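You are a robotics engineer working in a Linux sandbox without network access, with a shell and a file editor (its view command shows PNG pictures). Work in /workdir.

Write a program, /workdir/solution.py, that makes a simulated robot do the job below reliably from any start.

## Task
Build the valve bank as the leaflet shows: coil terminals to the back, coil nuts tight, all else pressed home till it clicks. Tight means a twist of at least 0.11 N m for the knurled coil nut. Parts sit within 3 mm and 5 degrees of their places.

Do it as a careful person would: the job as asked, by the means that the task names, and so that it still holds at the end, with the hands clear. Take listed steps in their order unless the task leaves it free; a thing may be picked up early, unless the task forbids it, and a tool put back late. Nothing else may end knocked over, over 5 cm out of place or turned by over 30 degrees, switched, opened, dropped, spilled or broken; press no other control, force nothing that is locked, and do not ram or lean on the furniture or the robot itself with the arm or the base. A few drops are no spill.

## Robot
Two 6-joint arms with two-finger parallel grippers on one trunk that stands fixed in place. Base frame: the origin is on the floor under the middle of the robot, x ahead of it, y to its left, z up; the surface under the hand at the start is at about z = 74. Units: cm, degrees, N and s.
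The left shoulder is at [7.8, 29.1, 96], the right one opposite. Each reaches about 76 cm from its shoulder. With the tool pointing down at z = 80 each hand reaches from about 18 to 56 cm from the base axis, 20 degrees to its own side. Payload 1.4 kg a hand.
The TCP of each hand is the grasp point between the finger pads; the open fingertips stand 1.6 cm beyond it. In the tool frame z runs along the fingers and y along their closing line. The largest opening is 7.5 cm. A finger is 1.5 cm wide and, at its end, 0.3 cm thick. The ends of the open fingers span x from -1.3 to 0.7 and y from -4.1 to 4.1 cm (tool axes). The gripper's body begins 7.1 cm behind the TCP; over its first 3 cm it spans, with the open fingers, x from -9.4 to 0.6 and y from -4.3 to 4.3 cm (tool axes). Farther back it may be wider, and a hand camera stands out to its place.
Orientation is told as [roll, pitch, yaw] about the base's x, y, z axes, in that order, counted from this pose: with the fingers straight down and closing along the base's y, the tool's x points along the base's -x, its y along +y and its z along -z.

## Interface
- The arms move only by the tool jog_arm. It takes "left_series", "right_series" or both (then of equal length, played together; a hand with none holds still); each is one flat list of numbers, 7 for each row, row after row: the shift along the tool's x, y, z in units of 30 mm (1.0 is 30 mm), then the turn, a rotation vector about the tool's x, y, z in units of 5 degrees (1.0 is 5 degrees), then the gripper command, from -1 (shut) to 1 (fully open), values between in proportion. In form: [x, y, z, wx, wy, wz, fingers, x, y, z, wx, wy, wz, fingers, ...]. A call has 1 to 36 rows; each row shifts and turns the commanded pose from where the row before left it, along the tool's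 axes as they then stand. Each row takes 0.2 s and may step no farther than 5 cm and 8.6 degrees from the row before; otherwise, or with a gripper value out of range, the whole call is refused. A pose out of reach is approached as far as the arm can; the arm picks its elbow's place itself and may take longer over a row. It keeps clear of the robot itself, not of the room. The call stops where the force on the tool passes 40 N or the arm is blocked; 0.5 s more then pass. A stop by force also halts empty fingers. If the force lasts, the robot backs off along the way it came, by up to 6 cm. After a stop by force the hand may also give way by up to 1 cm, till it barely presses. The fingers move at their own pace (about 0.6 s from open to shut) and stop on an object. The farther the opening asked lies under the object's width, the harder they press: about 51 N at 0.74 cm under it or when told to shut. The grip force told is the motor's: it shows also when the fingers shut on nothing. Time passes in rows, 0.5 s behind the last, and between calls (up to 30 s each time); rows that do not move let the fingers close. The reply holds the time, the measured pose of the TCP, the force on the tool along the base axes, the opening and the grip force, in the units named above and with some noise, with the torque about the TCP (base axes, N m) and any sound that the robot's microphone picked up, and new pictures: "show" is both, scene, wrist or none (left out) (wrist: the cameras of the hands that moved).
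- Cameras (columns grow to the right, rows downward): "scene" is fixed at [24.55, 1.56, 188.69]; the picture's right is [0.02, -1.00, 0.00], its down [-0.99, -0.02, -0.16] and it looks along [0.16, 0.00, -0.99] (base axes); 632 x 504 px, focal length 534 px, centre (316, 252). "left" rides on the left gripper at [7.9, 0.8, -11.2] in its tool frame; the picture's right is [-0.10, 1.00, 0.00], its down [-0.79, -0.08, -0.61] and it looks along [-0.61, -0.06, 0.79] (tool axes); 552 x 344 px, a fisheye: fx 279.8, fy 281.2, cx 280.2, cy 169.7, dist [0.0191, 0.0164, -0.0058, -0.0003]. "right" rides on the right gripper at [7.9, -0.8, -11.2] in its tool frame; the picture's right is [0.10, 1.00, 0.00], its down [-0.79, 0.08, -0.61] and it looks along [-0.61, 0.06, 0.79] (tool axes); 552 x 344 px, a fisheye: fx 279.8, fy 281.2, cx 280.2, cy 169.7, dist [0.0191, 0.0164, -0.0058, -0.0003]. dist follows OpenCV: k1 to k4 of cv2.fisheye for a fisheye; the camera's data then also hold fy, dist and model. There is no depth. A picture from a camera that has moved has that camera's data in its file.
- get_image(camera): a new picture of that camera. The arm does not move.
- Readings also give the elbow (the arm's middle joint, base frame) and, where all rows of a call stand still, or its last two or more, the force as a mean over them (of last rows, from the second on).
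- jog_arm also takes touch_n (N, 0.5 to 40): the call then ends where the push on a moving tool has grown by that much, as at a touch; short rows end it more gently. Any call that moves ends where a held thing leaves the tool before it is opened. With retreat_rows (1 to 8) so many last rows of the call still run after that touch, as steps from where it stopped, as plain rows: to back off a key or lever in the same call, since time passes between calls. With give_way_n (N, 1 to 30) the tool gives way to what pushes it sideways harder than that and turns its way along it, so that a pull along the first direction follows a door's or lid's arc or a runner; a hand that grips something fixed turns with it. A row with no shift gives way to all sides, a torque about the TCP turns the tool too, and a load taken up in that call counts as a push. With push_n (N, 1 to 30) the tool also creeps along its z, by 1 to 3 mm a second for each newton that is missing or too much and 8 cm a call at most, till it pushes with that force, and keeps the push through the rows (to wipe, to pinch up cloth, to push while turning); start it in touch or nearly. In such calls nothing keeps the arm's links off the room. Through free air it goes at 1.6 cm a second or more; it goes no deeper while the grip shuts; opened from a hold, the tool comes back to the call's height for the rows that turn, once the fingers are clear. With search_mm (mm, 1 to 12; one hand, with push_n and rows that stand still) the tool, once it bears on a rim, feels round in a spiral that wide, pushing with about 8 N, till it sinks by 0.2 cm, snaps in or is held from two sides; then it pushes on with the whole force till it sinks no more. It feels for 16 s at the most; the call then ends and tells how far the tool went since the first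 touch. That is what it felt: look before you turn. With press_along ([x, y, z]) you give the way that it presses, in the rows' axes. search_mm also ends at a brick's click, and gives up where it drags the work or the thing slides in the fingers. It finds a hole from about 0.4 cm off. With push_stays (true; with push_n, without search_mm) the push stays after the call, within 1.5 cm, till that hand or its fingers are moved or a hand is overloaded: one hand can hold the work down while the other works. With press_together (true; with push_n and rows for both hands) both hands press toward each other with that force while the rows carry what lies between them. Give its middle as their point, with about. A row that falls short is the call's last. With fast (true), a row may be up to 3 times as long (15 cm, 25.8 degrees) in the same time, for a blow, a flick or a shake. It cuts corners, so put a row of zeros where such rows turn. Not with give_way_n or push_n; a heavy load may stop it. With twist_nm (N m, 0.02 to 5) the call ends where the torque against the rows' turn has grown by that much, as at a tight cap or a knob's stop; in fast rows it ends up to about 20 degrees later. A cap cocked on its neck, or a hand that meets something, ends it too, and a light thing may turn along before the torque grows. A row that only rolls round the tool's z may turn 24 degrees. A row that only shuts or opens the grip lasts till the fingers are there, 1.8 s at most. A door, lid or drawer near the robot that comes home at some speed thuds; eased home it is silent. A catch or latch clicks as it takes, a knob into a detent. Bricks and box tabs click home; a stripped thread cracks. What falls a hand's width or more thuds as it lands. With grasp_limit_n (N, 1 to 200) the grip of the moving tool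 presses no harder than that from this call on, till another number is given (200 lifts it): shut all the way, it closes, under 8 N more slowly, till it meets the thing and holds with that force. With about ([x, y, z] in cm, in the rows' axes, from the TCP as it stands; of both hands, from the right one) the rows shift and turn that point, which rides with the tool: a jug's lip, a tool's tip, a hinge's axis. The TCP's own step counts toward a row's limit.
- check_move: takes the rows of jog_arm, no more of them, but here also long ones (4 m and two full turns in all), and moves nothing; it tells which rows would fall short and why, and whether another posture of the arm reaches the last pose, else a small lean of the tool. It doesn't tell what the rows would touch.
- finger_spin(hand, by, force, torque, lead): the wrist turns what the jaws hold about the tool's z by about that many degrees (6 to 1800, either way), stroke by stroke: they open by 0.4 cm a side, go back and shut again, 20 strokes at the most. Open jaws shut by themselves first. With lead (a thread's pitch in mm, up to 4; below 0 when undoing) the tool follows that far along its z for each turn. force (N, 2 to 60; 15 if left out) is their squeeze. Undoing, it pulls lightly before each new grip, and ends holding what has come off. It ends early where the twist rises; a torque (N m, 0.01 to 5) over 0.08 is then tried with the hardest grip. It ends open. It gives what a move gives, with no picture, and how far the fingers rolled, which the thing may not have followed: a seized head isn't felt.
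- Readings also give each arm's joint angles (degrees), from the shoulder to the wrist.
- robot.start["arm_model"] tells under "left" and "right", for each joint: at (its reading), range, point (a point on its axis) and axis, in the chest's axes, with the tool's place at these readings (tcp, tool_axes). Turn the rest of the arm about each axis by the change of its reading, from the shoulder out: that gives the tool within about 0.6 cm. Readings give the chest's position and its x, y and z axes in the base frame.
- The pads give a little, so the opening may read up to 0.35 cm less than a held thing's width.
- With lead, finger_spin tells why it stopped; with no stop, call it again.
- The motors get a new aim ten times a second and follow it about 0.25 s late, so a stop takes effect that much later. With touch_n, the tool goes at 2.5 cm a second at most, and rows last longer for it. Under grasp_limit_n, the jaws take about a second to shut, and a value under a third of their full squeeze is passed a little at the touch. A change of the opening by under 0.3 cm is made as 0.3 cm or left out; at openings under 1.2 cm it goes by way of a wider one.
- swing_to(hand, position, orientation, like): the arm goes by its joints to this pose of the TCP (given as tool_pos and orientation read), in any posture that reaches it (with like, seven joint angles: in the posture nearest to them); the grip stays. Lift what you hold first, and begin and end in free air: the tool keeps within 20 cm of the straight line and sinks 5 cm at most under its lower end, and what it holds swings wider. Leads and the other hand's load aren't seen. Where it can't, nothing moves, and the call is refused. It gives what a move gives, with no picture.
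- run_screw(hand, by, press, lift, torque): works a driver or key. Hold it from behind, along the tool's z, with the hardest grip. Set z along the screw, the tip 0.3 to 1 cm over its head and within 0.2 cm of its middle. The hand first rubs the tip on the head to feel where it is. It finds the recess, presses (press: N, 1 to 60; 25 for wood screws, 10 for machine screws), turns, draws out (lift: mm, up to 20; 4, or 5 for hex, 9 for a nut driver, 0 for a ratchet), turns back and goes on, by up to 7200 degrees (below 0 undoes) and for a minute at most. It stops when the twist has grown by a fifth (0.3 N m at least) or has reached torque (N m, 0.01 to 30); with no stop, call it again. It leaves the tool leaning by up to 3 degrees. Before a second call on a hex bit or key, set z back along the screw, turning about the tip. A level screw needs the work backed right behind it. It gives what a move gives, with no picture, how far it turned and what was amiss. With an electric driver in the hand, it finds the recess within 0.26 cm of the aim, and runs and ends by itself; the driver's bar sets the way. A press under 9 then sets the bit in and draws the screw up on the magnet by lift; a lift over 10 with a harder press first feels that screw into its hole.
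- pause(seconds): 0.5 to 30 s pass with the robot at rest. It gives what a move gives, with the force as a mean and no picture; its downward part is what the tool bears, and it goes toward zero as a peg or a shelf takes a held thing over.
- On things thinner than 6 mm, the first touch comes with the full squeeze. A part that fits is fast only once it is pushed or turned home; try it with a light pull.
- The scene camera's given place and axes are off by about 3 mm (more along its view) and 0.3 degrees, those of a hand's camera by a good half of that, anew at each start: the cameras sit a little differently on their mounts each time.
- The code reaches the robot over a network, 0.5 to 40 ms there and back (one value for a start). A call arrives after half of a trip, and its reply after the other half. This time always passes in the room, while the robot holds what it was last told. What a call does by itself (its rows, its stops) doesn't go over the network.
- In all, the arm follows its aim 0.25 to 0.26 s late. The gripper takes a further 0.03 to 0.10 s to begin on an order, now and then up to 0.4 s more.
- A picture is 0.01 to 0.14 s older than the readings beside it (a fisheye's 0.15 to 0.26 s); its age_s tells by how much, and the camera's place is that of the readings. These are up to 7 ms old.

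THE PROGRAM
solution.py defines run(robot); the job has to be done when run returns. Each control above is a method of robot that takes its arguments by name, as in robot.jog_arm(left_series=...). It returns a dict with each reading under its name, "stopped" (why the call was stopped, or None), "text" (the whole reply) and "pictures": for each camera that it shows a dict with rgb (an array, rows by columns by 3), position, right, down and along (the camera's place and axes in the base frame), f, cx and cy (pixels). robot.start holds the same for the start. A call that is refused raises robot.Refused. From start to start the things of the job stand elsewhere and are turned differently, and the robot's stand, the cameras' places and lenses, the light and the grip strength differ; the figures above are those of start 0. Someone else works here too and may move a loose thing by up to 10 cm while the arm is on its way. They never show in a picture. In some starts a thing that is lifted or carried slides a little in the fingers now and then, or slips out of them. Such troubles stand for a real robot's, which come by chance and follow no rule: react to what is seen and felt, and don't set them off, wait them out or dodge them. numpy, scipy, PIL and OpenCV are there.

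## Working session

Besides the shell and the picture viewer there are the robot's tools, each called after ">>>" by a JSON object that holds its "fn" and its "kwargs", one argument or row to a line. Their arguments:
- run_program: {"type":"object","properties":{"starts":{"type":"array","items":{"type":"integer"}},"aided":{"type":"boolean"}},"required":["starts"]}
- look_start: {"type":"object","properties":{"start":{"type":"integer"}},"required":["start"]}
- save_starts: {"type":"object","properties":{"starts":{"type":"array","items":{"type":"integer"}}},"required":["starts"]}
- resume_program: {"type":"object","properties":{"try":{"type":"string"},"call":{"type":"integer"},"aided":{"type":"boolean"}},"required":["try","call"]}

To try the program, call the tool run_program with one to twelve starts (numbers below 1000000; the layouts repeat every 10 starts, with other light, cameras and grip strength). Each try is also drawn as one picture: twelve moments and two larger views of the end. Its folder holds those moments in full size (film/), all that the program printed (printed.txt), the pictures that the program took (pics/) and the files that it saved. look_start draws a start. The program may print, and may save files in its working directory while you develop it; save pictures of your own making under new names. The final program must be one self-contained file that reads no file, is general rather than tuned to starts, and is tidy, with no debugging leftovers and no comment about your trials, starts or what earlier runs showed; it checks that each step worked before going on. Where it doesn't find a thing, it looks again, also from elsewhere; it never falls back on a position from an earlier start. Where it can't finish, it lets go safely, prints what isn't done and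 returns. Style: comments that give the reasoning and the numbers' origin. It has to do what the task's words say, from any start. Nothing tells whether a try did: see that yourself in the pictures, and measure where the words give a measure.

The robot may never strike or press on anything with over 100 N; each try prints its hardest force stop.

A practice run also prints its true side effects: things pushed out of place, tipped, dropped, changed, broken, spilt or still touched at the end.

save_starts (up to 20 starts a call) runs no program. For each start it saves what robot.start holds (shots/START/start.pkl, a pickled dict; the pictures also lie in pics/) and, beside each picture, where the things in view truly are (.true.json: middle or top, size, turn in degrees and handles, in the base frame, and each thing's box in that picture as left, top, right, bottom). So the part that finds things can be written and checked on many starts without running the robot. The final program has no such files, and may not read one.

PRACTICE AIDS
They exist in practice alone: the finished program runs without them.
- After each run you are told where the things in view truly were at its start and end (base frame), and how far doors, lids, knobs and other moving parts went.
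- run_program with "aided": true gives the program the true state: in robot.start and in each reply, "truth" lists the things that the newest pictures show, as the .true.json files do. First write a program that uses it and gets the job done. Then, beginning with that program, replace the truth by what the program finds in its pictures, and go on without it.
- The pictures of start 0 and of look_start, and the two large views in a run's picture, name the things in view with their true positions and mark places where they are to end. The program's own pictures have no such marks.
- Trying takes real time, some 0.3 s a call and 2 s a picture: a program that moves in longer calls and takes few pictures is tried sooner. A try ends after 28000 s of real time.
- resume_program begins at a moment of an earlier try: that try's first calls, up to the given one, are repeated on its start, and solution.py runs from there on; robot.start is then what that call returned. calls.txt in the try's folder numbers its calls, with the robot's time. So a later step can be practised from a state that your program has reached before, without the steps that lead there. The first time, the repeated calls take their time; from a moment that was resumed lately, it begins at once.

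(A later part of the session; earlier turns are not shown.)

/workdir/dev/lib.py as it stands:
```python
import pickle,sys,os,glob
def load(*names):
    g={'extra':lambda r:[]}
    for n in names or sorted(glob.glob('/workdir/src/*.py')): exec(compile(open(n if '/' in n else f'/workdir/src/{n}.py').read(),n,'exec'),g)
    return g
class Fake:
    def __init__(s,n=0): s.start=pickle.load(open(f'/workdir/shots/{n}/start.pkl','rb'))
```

```bash
cd /workdir; cat src/i_job.py; cat dev/rec.py dev/mk.sh
```

```text
# ---------------------------------------------------------------- the job

class Step:
    """One part of the leaflet: its place on the manifold, how deep it goes in (cm), and the steps that it sits on."""

    def __init__(self, name, kind, place, depth, *hosts):
        self.name, self.kind, self.place, self.depth, self.hosts = name, kind, place, depth, hosts
        self.thing, self.done = None, False
        # A nut is let go on the tip of its tube, after a first twist of 4 times 15 degrees at least.
        self.run, self.lift = (4, 0.0) if kind is NUT_KIND else (0, depth)
        self.seat = self.start = self.support = None

    def locate(self, manifold):
        self.seat = manifold @ self.place
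        self.start = shift(0, 0, self.depth - self.lift) @ self.seat
        self.support = self.seat[2, 3] + self.depth * (self.kind in (STOPPER, SILENCER, NIPPLE, GAUGE))


def leaflet_steps():
    """The parts in the leaflet's order."""
    *valves, plate = [Step(kind.name, kind, shift(0.08, y, DECK), PIN) for kind, y in zip(VALVES + [PLATE], STATIONS)]
    coils = [Step("coil on the " + v.name, COIL_KIND, v.place @ shift(TUBE, 0, BODY), TIP - BODY, v) for v in valves]
    nuts = [Step("nut on the " + v.name, NUT_KIND, c.place @ shift(0, 0, COIL), TIP - BODY - COIL, v, c)
            for v, c in zip(valves, coils)]

    def plug(name, kind, port, *hosts):
        stem = kind.solid.pegs[0, 4]
        return Step(name, kind, port @ shift(0, 0, -stem), stem, *hosts)

    stoppers = [plug("stopper in the " + v.name, STOPPER, v.place @ shift(FRONT_PORT, 0, BODY), v) for v in valves[2:]]
    # In each pair of end ports the back one comes first, since the hand comes in from the front.
    names, kinds = ("back silencer", "front silencer", "gauge", "nipple"), (SILENCER, SILENCER, GAUGE, NIPPLE)
    ends = [plug(name, kind, shift(*port, DECK)) for name, kind, port in zip(names, kinds, END_PORTS)]
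    return valves + [plate] + coils + nuts + stoppers + ends


class Job:
    """Works through the leaflet. One hand works at a time, while the other waits at the side."""

    def __init__(self, robot):
        self.robot, self.steps, self.bench = robot, leaflet_steps(), None
        self.hands = [Hand(robot, side) for side in ("left", "right")]
        self.failed = []            # tool poses at which a grip went wrong
        for hand in self.hands:
            hand.reset_aim()

    def use(self, hand):
        self.hands[hand is self.hands[0]].park()
        if not hand.calibrated:
            hand.calibrate()
        return hand

    def handiest(self, price_for):
        """The hand with the lowest price, or the one that is already out if it is nearly as good."""
        prices = [price_for(hand)[0] + 3 * (abs(hand.q[0]) > PARK[0] - 6) for hand in self.hands]
        if min(prices) == np.inf:
            raise Snag("neither hand can get there")
        return self.use(self.hands[np.argmin(prices)])

    # -- finding

    def survey(self):
        for hand in self.hands:
            hand.park()
        data = self.robot.get_image(camera="scene") #DEBUG
        REC.append(dict(tag='survey',t=self.hands[0].reply['time'],side='scene',pic=small(data['pictures']['scene']),truth=data.get('truth'))); log('    look',len(REC)-1,'survey') #DEBUG
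        picture = Picture(data["pictures"]["scene"])
        if self.bench is None:
            self.bench = Bench(picture)
            for hand in self.hands:
                hand.bench = self.bench
            for step in self.steps:
                step.locate(self.bench.manifold.pose)
        self.bench.survey(picture, [step.kind for step in self.steps if not step.thing])

    def hunt(self, kind):
        """Goes over the bench with the hand cameras for a part that the scene camera does not show."""
        self.bench.mirages = [thing for thing in self.bench.mirages if thing.kind is not kind]
        for x, y in itertools.product((48, 62, 35), (8, -8, 28, -28, 46, -46)):
            centre, hand = np.array([x, y, TABLE]), self.use(self.hands[y < 0])
            with contextlib.suppress(Snag):
                finder = Finder(hand.view(centre, 16, 0, 5 + x - 35), hand.others(), self.bench.covers)
                self.bench.find(finder, kind, 1, centre, 12)
            if self.at_hand(kind):
                return
        raise Snag("it is nowhere to be seen")

    def at_hand(self, kind):
        return [thing for thing in self.bench.loose if thing.kind is kind]

    # -- fetching

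    def approach(self, plan, aside, limit):
        """Brings a hand over the part and has a close look, till the best grip is the one that the hand is set for."""
        thing, hand = plan.thing, None

        def favour(picks):
            price = sum(4.0 * (norm(picks.tool[:, :3, 3] - tool[:3, 3]) < 3) * (norm(turn_of(inverse(tool) @ picks.tool)) < 25)
                        for tool in self.failed)
            if hand is None:
                return price
            return price + 1.5 * (picks.arm != self.hands.index(hand)) + np.minimum(norm(turn_of(inverse(hand.tool) @ picks.tool)) / 20, 2)

        for _ in range(5):
            choice = plan.choose(favour, aside, limit)
            if choice is None:
                return None
            picks, best, _ = choice
            tool = picks.tool[best]
            say('   pick',thing.kind.name,'LR'[picks.arm[best]],thing.middle,'lean',np.degrees(np.arcsin(-tool[2,0])),'yaw',np.degrees(np.arctan2(-tool[0,1],tool[1,1])),'w',plan.grips.widths[picks.grip[best]],'$',picks.price[best],plan.total,choice[2],picks.skewed[best],quiet=True) #DEBUG
            if hand is self.hands[picks.arm[best]] and norm(turn_of(inverse(hand.tool) @ tool)) < 20:
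                return choice
            hand = self.use(self.hands[picks.arm[best]])
            self.failed.append(tool)
            hand.travel(hand.raised(tool, 4.5), 7.5)
            self.failed.pop()
            TAG[0]='pick '+thing.kind.name #DEBUG
            picture = hand.look()
            if norm(thing.middle - self.bench.manifold.middle) < 25:
                hand.see_bank(picture)
            if not hand.see_loose(picture, thing, 2.0):
                # What a close look twice fails to show was a glint or a shadow in the scene picture.
                if any(norm(tool[:3, 3] - other[:3, 3]) < 3 for other in self.failed):
                    self.bench.mirages.append(thing)
                self.failed.append(tool)
                raise Snag("the part is not where it was")
        raise Snag("the looks at the part do not agree")

    def fetch(self, thing, step, aside=False, limit=13):
        """Picks a part up, setting it down and gripping it anew until a hand holds it as its seat needs.

        With aside it is only taken to a free spot. Gives the hand, or None if all grips cost more than the limit.
        """
        plan = Plan(self.bench, self.hands, thing, step)
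        for _ in range(6):
            choice = self.approach(plan, aside, limit)
            if choice is None:
                return None
            picks, best, home = choice
            hand, grip = self.hands[picks.arm[best]], picks.grip[best]
            self.failed.append(picks.tool[best])
            hand.grasp(thing, picks.tool[best], carry(picks.places[picks.place[best]], plan.grips.points[grip]),
                       plan.grips.widths[grip], picks.gap[best])
            self.failed.pop()
            if home:
                return hand
            TAG[0]='put' #DEBUG
            stop = plan.stops.best(picks.arm[best], grip, plan.onward)
            hand.set_down(plan.stops.places[plan.stops.place[stop]], plan.stops.tool[stop], plan.stops.gap[stop])
            if aside:
                return hand
        raise Snag("no grip suits the seat")

    def step_for(self, kind):
        return next(step for step in self.steps if step.kind is kind and not step.thing)

    def awkward(self, thing):
        """Whether a part that lies behind the manifold will be hard to get at once the bank has grown."""
        if not 0 < carry(inverse(self.bench.manifold.pose), thing.middle)[0] < 25:
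            return False
        last = max(k for k, step in enumerate(self.steps) if step.kind is thing.kind)
        others, bank = self.bench.things(thing), [Thing(step.kind, step.seat) for step in self.steps[:last] if not step.thing]
        later = pick_price(self.hands, others + bank, thing)
        log('   later',thing.kind.name,thing.middle,later) #DEBUG
        return later > 7 and later >= pick_price(self.hands, others, thing) + 1.5

    def bring_forward(self):
        """Moves such parts to a free spot first."""
        for _ in range(8):
            thing = next(filter(self.awkward, self.bench.loose), None)
            if thing is None:
                return
            say('== early',thing.kind.name,thing.middle) #DEBUG
            if not self.fetch(thing, self.step_for(thing.kind), aside=True):
                self.make_way(thing)

    def drag(self, thing):
        """Drags a part to where it is easier to take; tells whether there is such a way."""
        others, points = self.bench.things(thing), carry(thing.pose, thing.kind.solid.points)
        blocked = height_map(others) > points[:, 2].min() + 0.1
        ways = [length * way for length in (4, 8, 12, 16) for way in spin(EZ, ROUND[::2])[:, :3, 0]]
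        ways = [way for way in ways if not blocked[cells(points + np.linspace(0.05, 1.1, 16)[:, None, None] * way)].any()
                and self.bench.covers(thing.middle + way + 12 * unit(way))]
        # The soft arm trails its command, so the part gets only some four fifths of the way.
        prices = [pick_price(self.hands, others, Thing(thing.kind, shift(0.8 * way) @ thing.pose)) + 0.3 * norm(way) for way in ways]
        for k in np.argsort(prices)[:8]:
            if prices[k] < 20 and min(hand.drag_pose(thing, ways[k])[0] for hand in self.hands) < 14:
                TAG[0]='drag'; say('== drag',thing.kind.name,thing.middle,ways[k],prices[k],[h.drag_pose(thing,ways[k])[0] for h in self.hands]) #DEBUG
                self.handiest(lambda hand: hand.drag_pose(thing, ways[k])).drag(thing, ways[k])
                self.survey()
                return True
        return False

    def make_way(self, thing):
        """For a part that is hard to take: moves a neighbour that is in the way, drags it clear, or else makes do."""
        for other in sorted(self.bench.loose, key=lambda t: norm(t.middle - thing.middle))[1:5]:
            if pick_price(self.hands, self.bench.things(thing, other), thing) < 7:
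                say('== blocker',other.kind.name,other.middle) #DEBUG
                if self.fetch(other, self.step_for(other.kind), aside=True):
                    return
        if not self.drag(thing) and not self.fetch(thing, self.step_for(thing.kind), aside=True, limit=99):
            raise Snag("no hand can take it")

    # -- building

    def place(self, step):
        """Fetches a step's part and puts it on its seat; gives the hand and whether it clicked."""
        for _ in range(3):
            if not self.at_hand(step.kind):
                self.survey()
            if not self.at_hand(step.kind):
                self.hunt(step.kind)
            things = sorted(self.at_hand(step.kind), key=lambda t: norm(t.middle - step.seat[:3, 3])
                            + 30 * sum(norm(t.middle - tool[:3, 3]) < 3 for tool in self.failed))
            for thing in things:
                hand = self.fetch(thing, step)
                if hand:
                    TAG[0]='insert '+step.name #DEBUG
                    return hand, hand.insert(step)
            self.make_way(things[0])
        raise Snag("no hand can take it")

    def check(self, step, hand=None):
        """Measures how far a part is off its seat, from where a hand is or else from other sides; None if it is gone."""
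        TAG[0]='check '+step.name #DEBUG
        off = hand.see_fitted(hand.look(), step) if hand else None
        for yaw in (0, 35, -35):
            if off is None:
                hand = self.use(self.hands[int(step.seat[1, 3] < 0)])
                off = hand.see_fitted(hand.view(step.seat[:3, 3], 8, yaw, 25), step)
        say('    off',step.name,off,[x[1:] for x in truths(hand.reply,step.thing.middle,1.5) if step.kind.name.split()[0] in x[0]]) #DEBUG
        return off

    def secure(self, step, hand=None, clicked=False):
        """Sees to it that a part that is on its seat is home, or tight."""
        for tries in range(4):
            off = self.check(step, hand)
            if off is None and not clicked:
                self.bench.built.remove(step.thing)
                step.thing = None
                raise Snag("the part is not on its seat")
            high = 0 if off is None else off[2]
            # A part may have clicked unheard; then it lies about flush, and two more pushes change nothing.
            if (high < 0.3 and (clicked or step.kind is COIL_KIND) if step.kind in (COIL_KIND, NUT_KIND)
                    else clicked or high < 0.6 and tries > 1):
                return
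            if step.kind is NUT_KIND:
                hand, clicked = self.handiest(lambda h: h.stroke_pose(step)), True
                TAG[0]='screw' #DEBUG
                hand.tighten(step, high)
            else:
                hand = self.handiest(lambda h: h.tap_pose(step))
                TAG[0]='tap' #DEBUG
                clicked = hand.tap(step)
        raise Snag("the part does not go home")

    def recover(self):
        """Empties the hands and has a new look at the bench."""
        for hand in self.hands:
            try:
                hand.check_load()
                if hand.thing:
                    hand.put_away()
            except Snag:
                if hand.thing:
                    hand.let_go(0.7)
        self.survey()

    def attempt(self, name, tries, action):
        """Tries an action, with a fresh look after each mishap; tells whether it worked."""
        for k in range(tries):
            try:
                if k:
                    self.recover()
                action()
                return True
            except (Snag, self.robot.Refused, ValueError, IndexError) as snag:
                print(f"{name}: {snag}")
                log('SNAG',name,repr(snag),[f.name for f in __import__('traceback').extract_tb(snag.__traceback__)][-4:]) #DEBUG
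        return False

    def build(self):
        if not self.attempt("survey", 3, self.survey):
            return
        # Plans count on each arm's true reach, so both are calibrated first.
        for hand in self.hands[::-1]:
            self.attempt("calibration", 2, lambda: self.use(hand))
        self.attempt("clearing the way", 3, self.bring_forward)
        for step in self.steps:
            if SKIP(step): continue #DEBUG
            say('=====',step.name,self.hands[0].reply['time'],self.hands[1].reply['time'],round(time.time()-T0)); dump() #DEBUG
            if all(host.thing for host in step.hosts):
                step.done = self.attempt(step.name, 6, lambda: self.secure(step, *([] if step.thing else self.place(step))))
                if not step.done:
                    self.attempt("tidying", 2, self.recover)


def run(robot):
    job = Job(robot)
    try:
        job.build()
    finally:
        dump() #DEBUG
        for hand in job.hands:
            job.attempt("clearing the hands", 2, hand.park)
    missing = [step.name for step in job.steps if not step.done]
    print("Not done: " + ", ".join(missing) if missing else "The valve bank is built.")

import pickle, time, os, sys
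np.set_printoptions(precision=2,suppress=True,linewidth=200)
REC=[]; LAGS=[]
TAG=['']
LOGF=[None]
def log(*a):
    if LOGF[0] is None: LOGF[0]=open('log.txt','w',buffering=1)
    print(*[round(float(x),2) if isinstance(x,(float,np.floating)) else x for x in a],file=LOGF[0])
def say(*a,quiet=True):
    log(*a)
    if not quiet: print(*[round(float(x),2) if isinstance(x,(float,np.floating)) else x for x in a])
def small(p): return {**p,'rgb':cv2.imencode('.jpg',p['rgb'],[1,97,cv2.IMWRITE_JPEG_SAMPLING_FACTOR,cv2.IMWRITE_JPEG_SAMPLING_FACTOR_444])[1].tobytes()}
def dump():
    pickle.dump([{**r,'fits':[dict(pixels=f.edges.pixels.astype('f4'),matched=f.matched.astype('f2'),share=f.share) for f in r.get('fits',[]) if hasattr(f,'edges')]} for r in REC],open('rec.pkl','wb'))
    pickle.dump(LAGS,open('lags.pkl','wb'))
def extra(reply):
    return [l for l in reply['text'].split('\n') if not l.startswith(('time','left_','right_','chest','left j','right j','stops so far'))]
def truths(reply,near,r=2.5):
    T=reply.get('truth'); T=T['things'] if isinstance(T,dict) else T
    return [(x['name'],x['centre'],x['yaw'],x['tilt']) for x in T or [] if norm(np.array(x['centre'])-near)<r]
T0=time.time()


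def SKIP(step): return time.time()-T0>3000
#!/bin/bash
cd /workdir; cat src/*.py dev/rec.py "$@" > solution.py; python3 -m py_compile solution.py
```

```bash
cd /workdir; cat dev/ed.py; cat dev/p2.py; sed -n 1,60p dev/p1.py; cat dev/st.py; grep -h "grasp" runs/*02[12]*/log.txt 2>/dev/null | head -3; ls; ls runs | tail -12
```

```text
def sub(f,a,b):
    f='/workdir/src/'+f+'.py'
    s=open(f).read(); assert s.count(a)==1,(f,a[:60],s.count(a)); open(f,'w').write(s.replace(a,b))
def between(f,a,b,new):
    f='/workdir/src/'+f+'.py'
    s=open(f).read(); i=s.index(a); j=s.index(b,i) if b else len(s); open(f,'w').write(s[:i]+new+s[j:])
from p1 import *
for n in map(int,sys.argv[1:]):
    arms,B,steps=setup(n); J=Job.__new__(Job); J.hands,J.bench,J.steps=arms,B,steps
    print('== layout',n,B.manifold.pose[:2,3])
    G['log']=lambda *a:None
    for t in B.loose:
        aw=J.awkward(t); now=pick_price(arms,B.things(t),t)
        if aw or now>7:
            pk=pick_options(arms,B.things(t),t,True); pr=pk.price+GRIPS[t.kind].prices[pk.grip] if len(pk.price) else []
            print('  ',t.kind.name,t.middle,'awkward',aw,'now',round(now,1),'skewed',(round(pr.min(),1),desc(pk.tool[pr.argmin()]),pk.skewed[pr.argmin()]) if len(pr) else None)
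from lib import *
import time
G=load(); G['log']=lambda *a:None; globals().update(G)
np.set_printoptions(precision=1,suppress=True,linewidth=200)
K={k.name:k for k in VALVES+[PLATE,NIPPLE,GAUGE,COIL_KIND,NUT_KIND,STOPPER,SILENCER,MANIFOLD,RACK,LEAFLET,PLATFORM]}
def desc(t): return f"L{np.degrees(np.arcsin(-t[2,0])):.0f}y{np.degrees(np.arctan2(-t[0,1],t[1,1])):.0f}"
def setup(n):
    R=Fake(n); arms=[Hand(R,s) for s in ('left','right')]
    B=Bench.__new__(Bench); T=[Thing(K[a],m) for a,m in pickle.load(open(f'/workdir/dev/lay{n}.pkl','rb'))]
    B.manifold=T[0]; B.fixed=[t for t in T if t.kind in (MANIFOLD,RACK,LEAFLET)]+[Thing(PLATFORM,np.eye(4))]; B.loose=[t for t in T if t.kind in GRIPS]; B.built=[]
    steps=leaflet_steps()
    for s in steps: s.locate(B.manifold.pose)
    for a in arms: a.bench=B
    return arms,B,steps
if __name__=='__main__':
  for n in map(int,sys.argv[1:]):
    t0=time.time(); arms,B,steps=setup(n)
    print('== layout',n); moves=0
    for st in steps:
        kind=st.kind; th=min([t for t in B.loose if t.kind is kind],key=lambda t:norm(t.middle-st.seat[:3,3])); s=f"{kind.name[:6]} ({th.middle[0]:.0f},{th.middle[1]:.0f})"
        P=Plan(B,arms,th,st); P.total=0
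        for k in range(5):
            c=P.choose(lambda p:0,False,13)
            if c is None: s+=f' NO PLAN r={min(norm(th.middle[:2]-a.base[:2]) for a in arms):.1f} fin={P.finish.min():.1f}'; break
            pk,b,home=c; a,g=pk.arm[b],pk.grip[b]; moves+=1
            s+=f" | {'LR'[a]} w{P.grips.widths[g]:.1f} {desc(pk.tool[b])}{'S' if pk.skewed[b] else ''} ${pk.price[b]:.0f}+{P.grips.prices[g]:.0f}"
            if home: s+=f" home ${P.finish[a,g]:.0f}"; break
            e=P.stops.best(a,g,P.onward); th.pose=P.stops.places[P.stops.place[e]]; s+=f" >({th.middle[0]:.0f},{th.middle[1]:.0f}) {desc(P.stops.tool[e])} ${P.stops.price[e]:.0f}"
        B.loose.remove(th); th.pose=st.seat; B.built.append(th); st.thing=th
        if kind is NUT_KIND: s+=' strokes '+' '.join(f"{p:.0f} {desc(t)} {a}" for p,t,a in [h.stroke_pose(st) for h in arms])
        else: s+=' tap '+' '.join(f"{p:.0f} {desc(t)}" for p,t in [h.tap_pose(st) for h in arms])
        if os.environ.get('V') or 'NO' in s or k>=2 or P.total>22 : print(s)
    print('moves',moves,round(time.time()-t0))
# st.py RUN... : per step: sim time, grips (arm lean), offers, taps, snags
import sys,glob,re
for run in sys.argv[1:]:
  for d in sorted(glob.glob('/workdir/runs/'+run+'*')):
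    txt=open(d+'/log.txt').read(); parts=re.split(r'^===== ',txt,flags=re.M); print('##',d.split('/')[-1]); out=[]
    for p in parts:
        L=p.split('\n'); name=re.sub(r' (on|in) the| valve','',re.sub(r'[ 0-9.]+$','',L[0]))[:14] if p is not parts[0] else 'pre'
        s='';last=''
        for l in L:
            if l.startswith('   pick'):
                m=re.search(r' ([LR]) \[.*lean (\S+)',l); last=m[1]+str(int(float(m[2])))
            elif l.startswith('    grasp'): s+=' '+last
            elif l.startswith('      search'): s+='s'
            elif l.startswith('    pressed'): s+='!' if 'True True' in l else '+' if ' True False' in l else 'x'
            elif l.startswith('SNAG'): s+=' <'+re.sub(r"the |part |Snag|[(']",'',l.split('Snag')[-1].split(')')[0])[:14]+'>'
            elif l.startswith('== drag'): s+=' drag'
            elif l.startswith('== block'): s+=' blk'
            elif re.match(r'    look \d+ tap',l): s+='t'
            elif l.startswith('    stroke') and 'turned' in l: s+='.'
        out.append(name+':'+re.sub(r'\.+',lambda m:'('+str(len(m[0]))+')',s))
    print(' | '.join(out))
    grasp nipple width 1.64 1.74 55.8 [ 0.12 -0.02  0.3  -1.01 -1.05 -0.56]
    grasp nut width 1.97 2.05 55.8 [ 0.09  0.03  0.35 -0.03  0.23 -0.07]
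    grasp gauge width 3.86 3.9 55.6 [-0.    0.1   0.13 -0.17 -0.41  0.01]
__pycache__
dev
pics
runs
shots
solution.py
src
start0
v
020_start0
020_start1
020_start7
020_start8
021_start2
021_start3
021_start7
021_start8
022_start2
022_start3
022_start7
022_start8
```

```bash
cd /workdir; grep -h "    grasp" runs/02[0-2]*/log.txt | sed -E 's/ +grasp (.*) width ([0-9.]+) ([0-9.]+) .*/\1 \2 \3/' | awk '{n=NF; k=""; for(i=1;i<=n-2;i++)k=k $i; sub(/.*valve/,"valve",k); d=$(n-1)-$n; a[k" "$n]=a[k" "$n] sprintf(" %.2f",d)} END{for(k in a)print k":"a[k]}' | sort; python3 dev/st.py 022
```

```text
coil 2.14: 0.01 0.01 0.01 0.01 0.01 0.01 0.01 0.01 0.01 0.01 0.01 0.01 0.01 0.01 0.01 0.01 0.01 0.01 0.01 0.01 0.02 0.02 0.02 0.02 -0.02 0.02 0.02 -0.02 -0.02 0.02 0.02 0.00 0.02 0.02 0.00 0.00 0.02 0.00 0.00 0.00 0.01 0.01 0.01 0.01 0.01 0.01 0.01 0.01 0.44 0.44 0.02 0.02 0.02 0.02 0.02 0.02 0.02 0.02 0.02
gauge 3.9: -0.04 -0.08 -0.04 -0.04 -0.05 -0.02 -0.05 -0.05 -0.05 -0.04 -0.06 -0.04 -0.05 -0.05 -0.05 -0.05 -0.01 -0.08 -0.05
nipple 1.74: -0.10 -0.10 -0.06 -0.10 -0.10 -0.10 -0.09 -0.09 -0.09 -0.09 -0.09 -0.09 -0.09 -0.08 -0.08 -0.08 -0.08 -0.08 -0.08 -0.08 -0.10 -0.07 -0.11 -0.11 -0.09 -0.08 -0.08
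nut 2.05: -0.10 -0.10 -0.10 -0.06 -0.08 -0.10 -0.10 -0.10 -0.10 -0.07 -0.11 -0.11 -0.08 -0.08 -0.08 -0.08 -0.08 -0.09 -0.09 -0.09 -0.11 -0.07 -0.10 -0.10 -0.07 -0.11 -0.07
plate 2.2: -0.05 -0.09 -0.08 -0.07 -0.10 -0.05 -0.08 -0.08 -0.06 -0.09 -0.06 -0.08 -0.08 -0.05 -0.08 -0.08
silencer 1.78: -0.14 -0.10 -0.10 -0.10 -0.11 -0.14 -0.12 -0.13 -0.10 -0.13 -0.12 -0.12 -0.12 -0.12 -0.11 -0.11 -0.11 -0.11 -0.11 -0.11 -0.11 -0.13 -0.10 -0.13 -0.10 -0.12 -0.12 -0.12 -0.12
silencer 5.04: -0.14
stopper 1.27: -0.14 -0.14 -0.12 -0.11 -0.10 -0.11 -0.12 -0.12 -0.12 -0.12
stopper 1.28: -0.15 -0.15 -0.15 -0.11 -0.13 -0.13 -0.13 -0.13 -0.13 -0.13 -0.13 -0.13
stopper 2.82: -0.09
stopper 2.8: -0.08 -0.06 -0.05
valve 0.78: -0.04 -0.04 -0.04 -0.04 -0.02 -0.05 -0.03 -0.10 -0.10 -0.03 -0.06 -0.02 -0.02 -0.06 -0.04 -0.02 -0.05 -0.05 -0.01 -0.03 -0.05 -0.06 -0.06 -0.06 -0.78 -0.78 -0.06 -0.03 -0.06 -0.02 -0.06 -0.02 -0.02
valve 2.2: -0.02 -0.02 -0.02 -0.02 -0.02 -0.02 -0.02 -0.02 -0.03 -0.03 -0.03 -0.03 0.00 0.00 0.00 0.00 -0.02 -0.02 -0.02 -0.02 -0.02 -0.01 -0.02 -0.02 -0.03 -0.03 -0.03 -0.03 0.00 0.00 0.00 0.00
valve 2.8: 0.36 0.36 -0.01 -0.03 -0.03 -0.01 0.01 0.30
## 022_start2
pre: R35 R20 blk R25 | blue: L20! | green: L40 L20! | yellow: L-30 R20s! | orange: L40 R20s! | plate: L10 R20! | coil blue: <is not where i> L20+ | coil green: L30+ | coil yellow: L40sx+ | coil orange: L50+ | nut blue: L20+(14) | nut green: R30+(15) | nut yellow: R20+(16) | nut orange: R20+(12) | stopper yellow: R30 R50sx+t | stopper orange: R35 R50! | back silencer: R0 R-30! | front silencer: R10 R-30! | gauge: R-5! | nipple: R-30+t
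## 022_start3
pre: L20 | blue: L10! | green: L30 L-40 L20! | yellow: R0 L-30 L20! | orange: L-40 R20s! | plate: L0 R10! | coil blue: L10+ | coil green: L20+ | coil yellow: L30+ | coil orange: L40+ | nut blue: R40+(12) | nut green: R30+(18) | nut yellow: R30+(15) | nut orange: R40+(13) | stopper yellow: R45 R50! | stopper orange: R10 R50! | back silencer: <is not where i> R-10 R-30s! | front silencer: R30 R-30s! | gauge: R50+t | nipple: R45 R-30+t
## 022_start7
pre: R20 R30 drag | blue: R10! | green: L40 <slipped out of> L40 R20! | yellow: L50 R20! | orange: L55 <fingers missed> <a finger has l> <a finger has l> L55 <fingers missed> L55 L-30 R20! | plate: R10! | coil blue: R10+ | coil green: L50sxsxsxsxsx <does not find > L50+ | coil yellow: L30 R10+ | coil orange: L30 R10 <slipped out of> <is not where i> R10 <or its seat is> R40 <or its seat is> <is not where i> <no hand can ta> | nut blue: R20+(12) | nut green: R20+(12) | nut yellow: R10+(12) | nut orange: | stopper yellow: R30 R50! | stopper orange: R40! | back silencer: R40+ <is not on its > R10 R50sxsx! | front silencer: R-30! | gauge: R30 <slipped out of> R-40 L50! | nipple: R-30+t
## 022_start8
pre: <no hand can ta> <no hand can ta> <no hand can ta> | blue: L40 <slipped out of> blk blk L20 <slipped out of> blk blk L20 <slipped out of> blk drag L30 R10s! | green: L0 L40 R20s! | yellow: L40 R20s! | orange: L0 R-30 R20s! | plate: L50 R10! | coil blue: R40+ | coil green: L0 R20+ | coil yellow: L30 R10+ | coil orange: L0 R10+ | nut blue: R20+(14) | nut green: R20+(12) | nut yellow: R10+(12) | nut orange: drag drag <is not where i> drag <is not where i> drag <is not where i> drag <is not where i> drag <is not where i> drag <is not where i> | stopper yellow: R40+t | stopper orange: R40! | back silencer: R20 R-30+t | front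 silencer: R10 R-30! | gauge: R20 <slipped out of> R20 R-40 L50! | nipple: R10 R-30!
```

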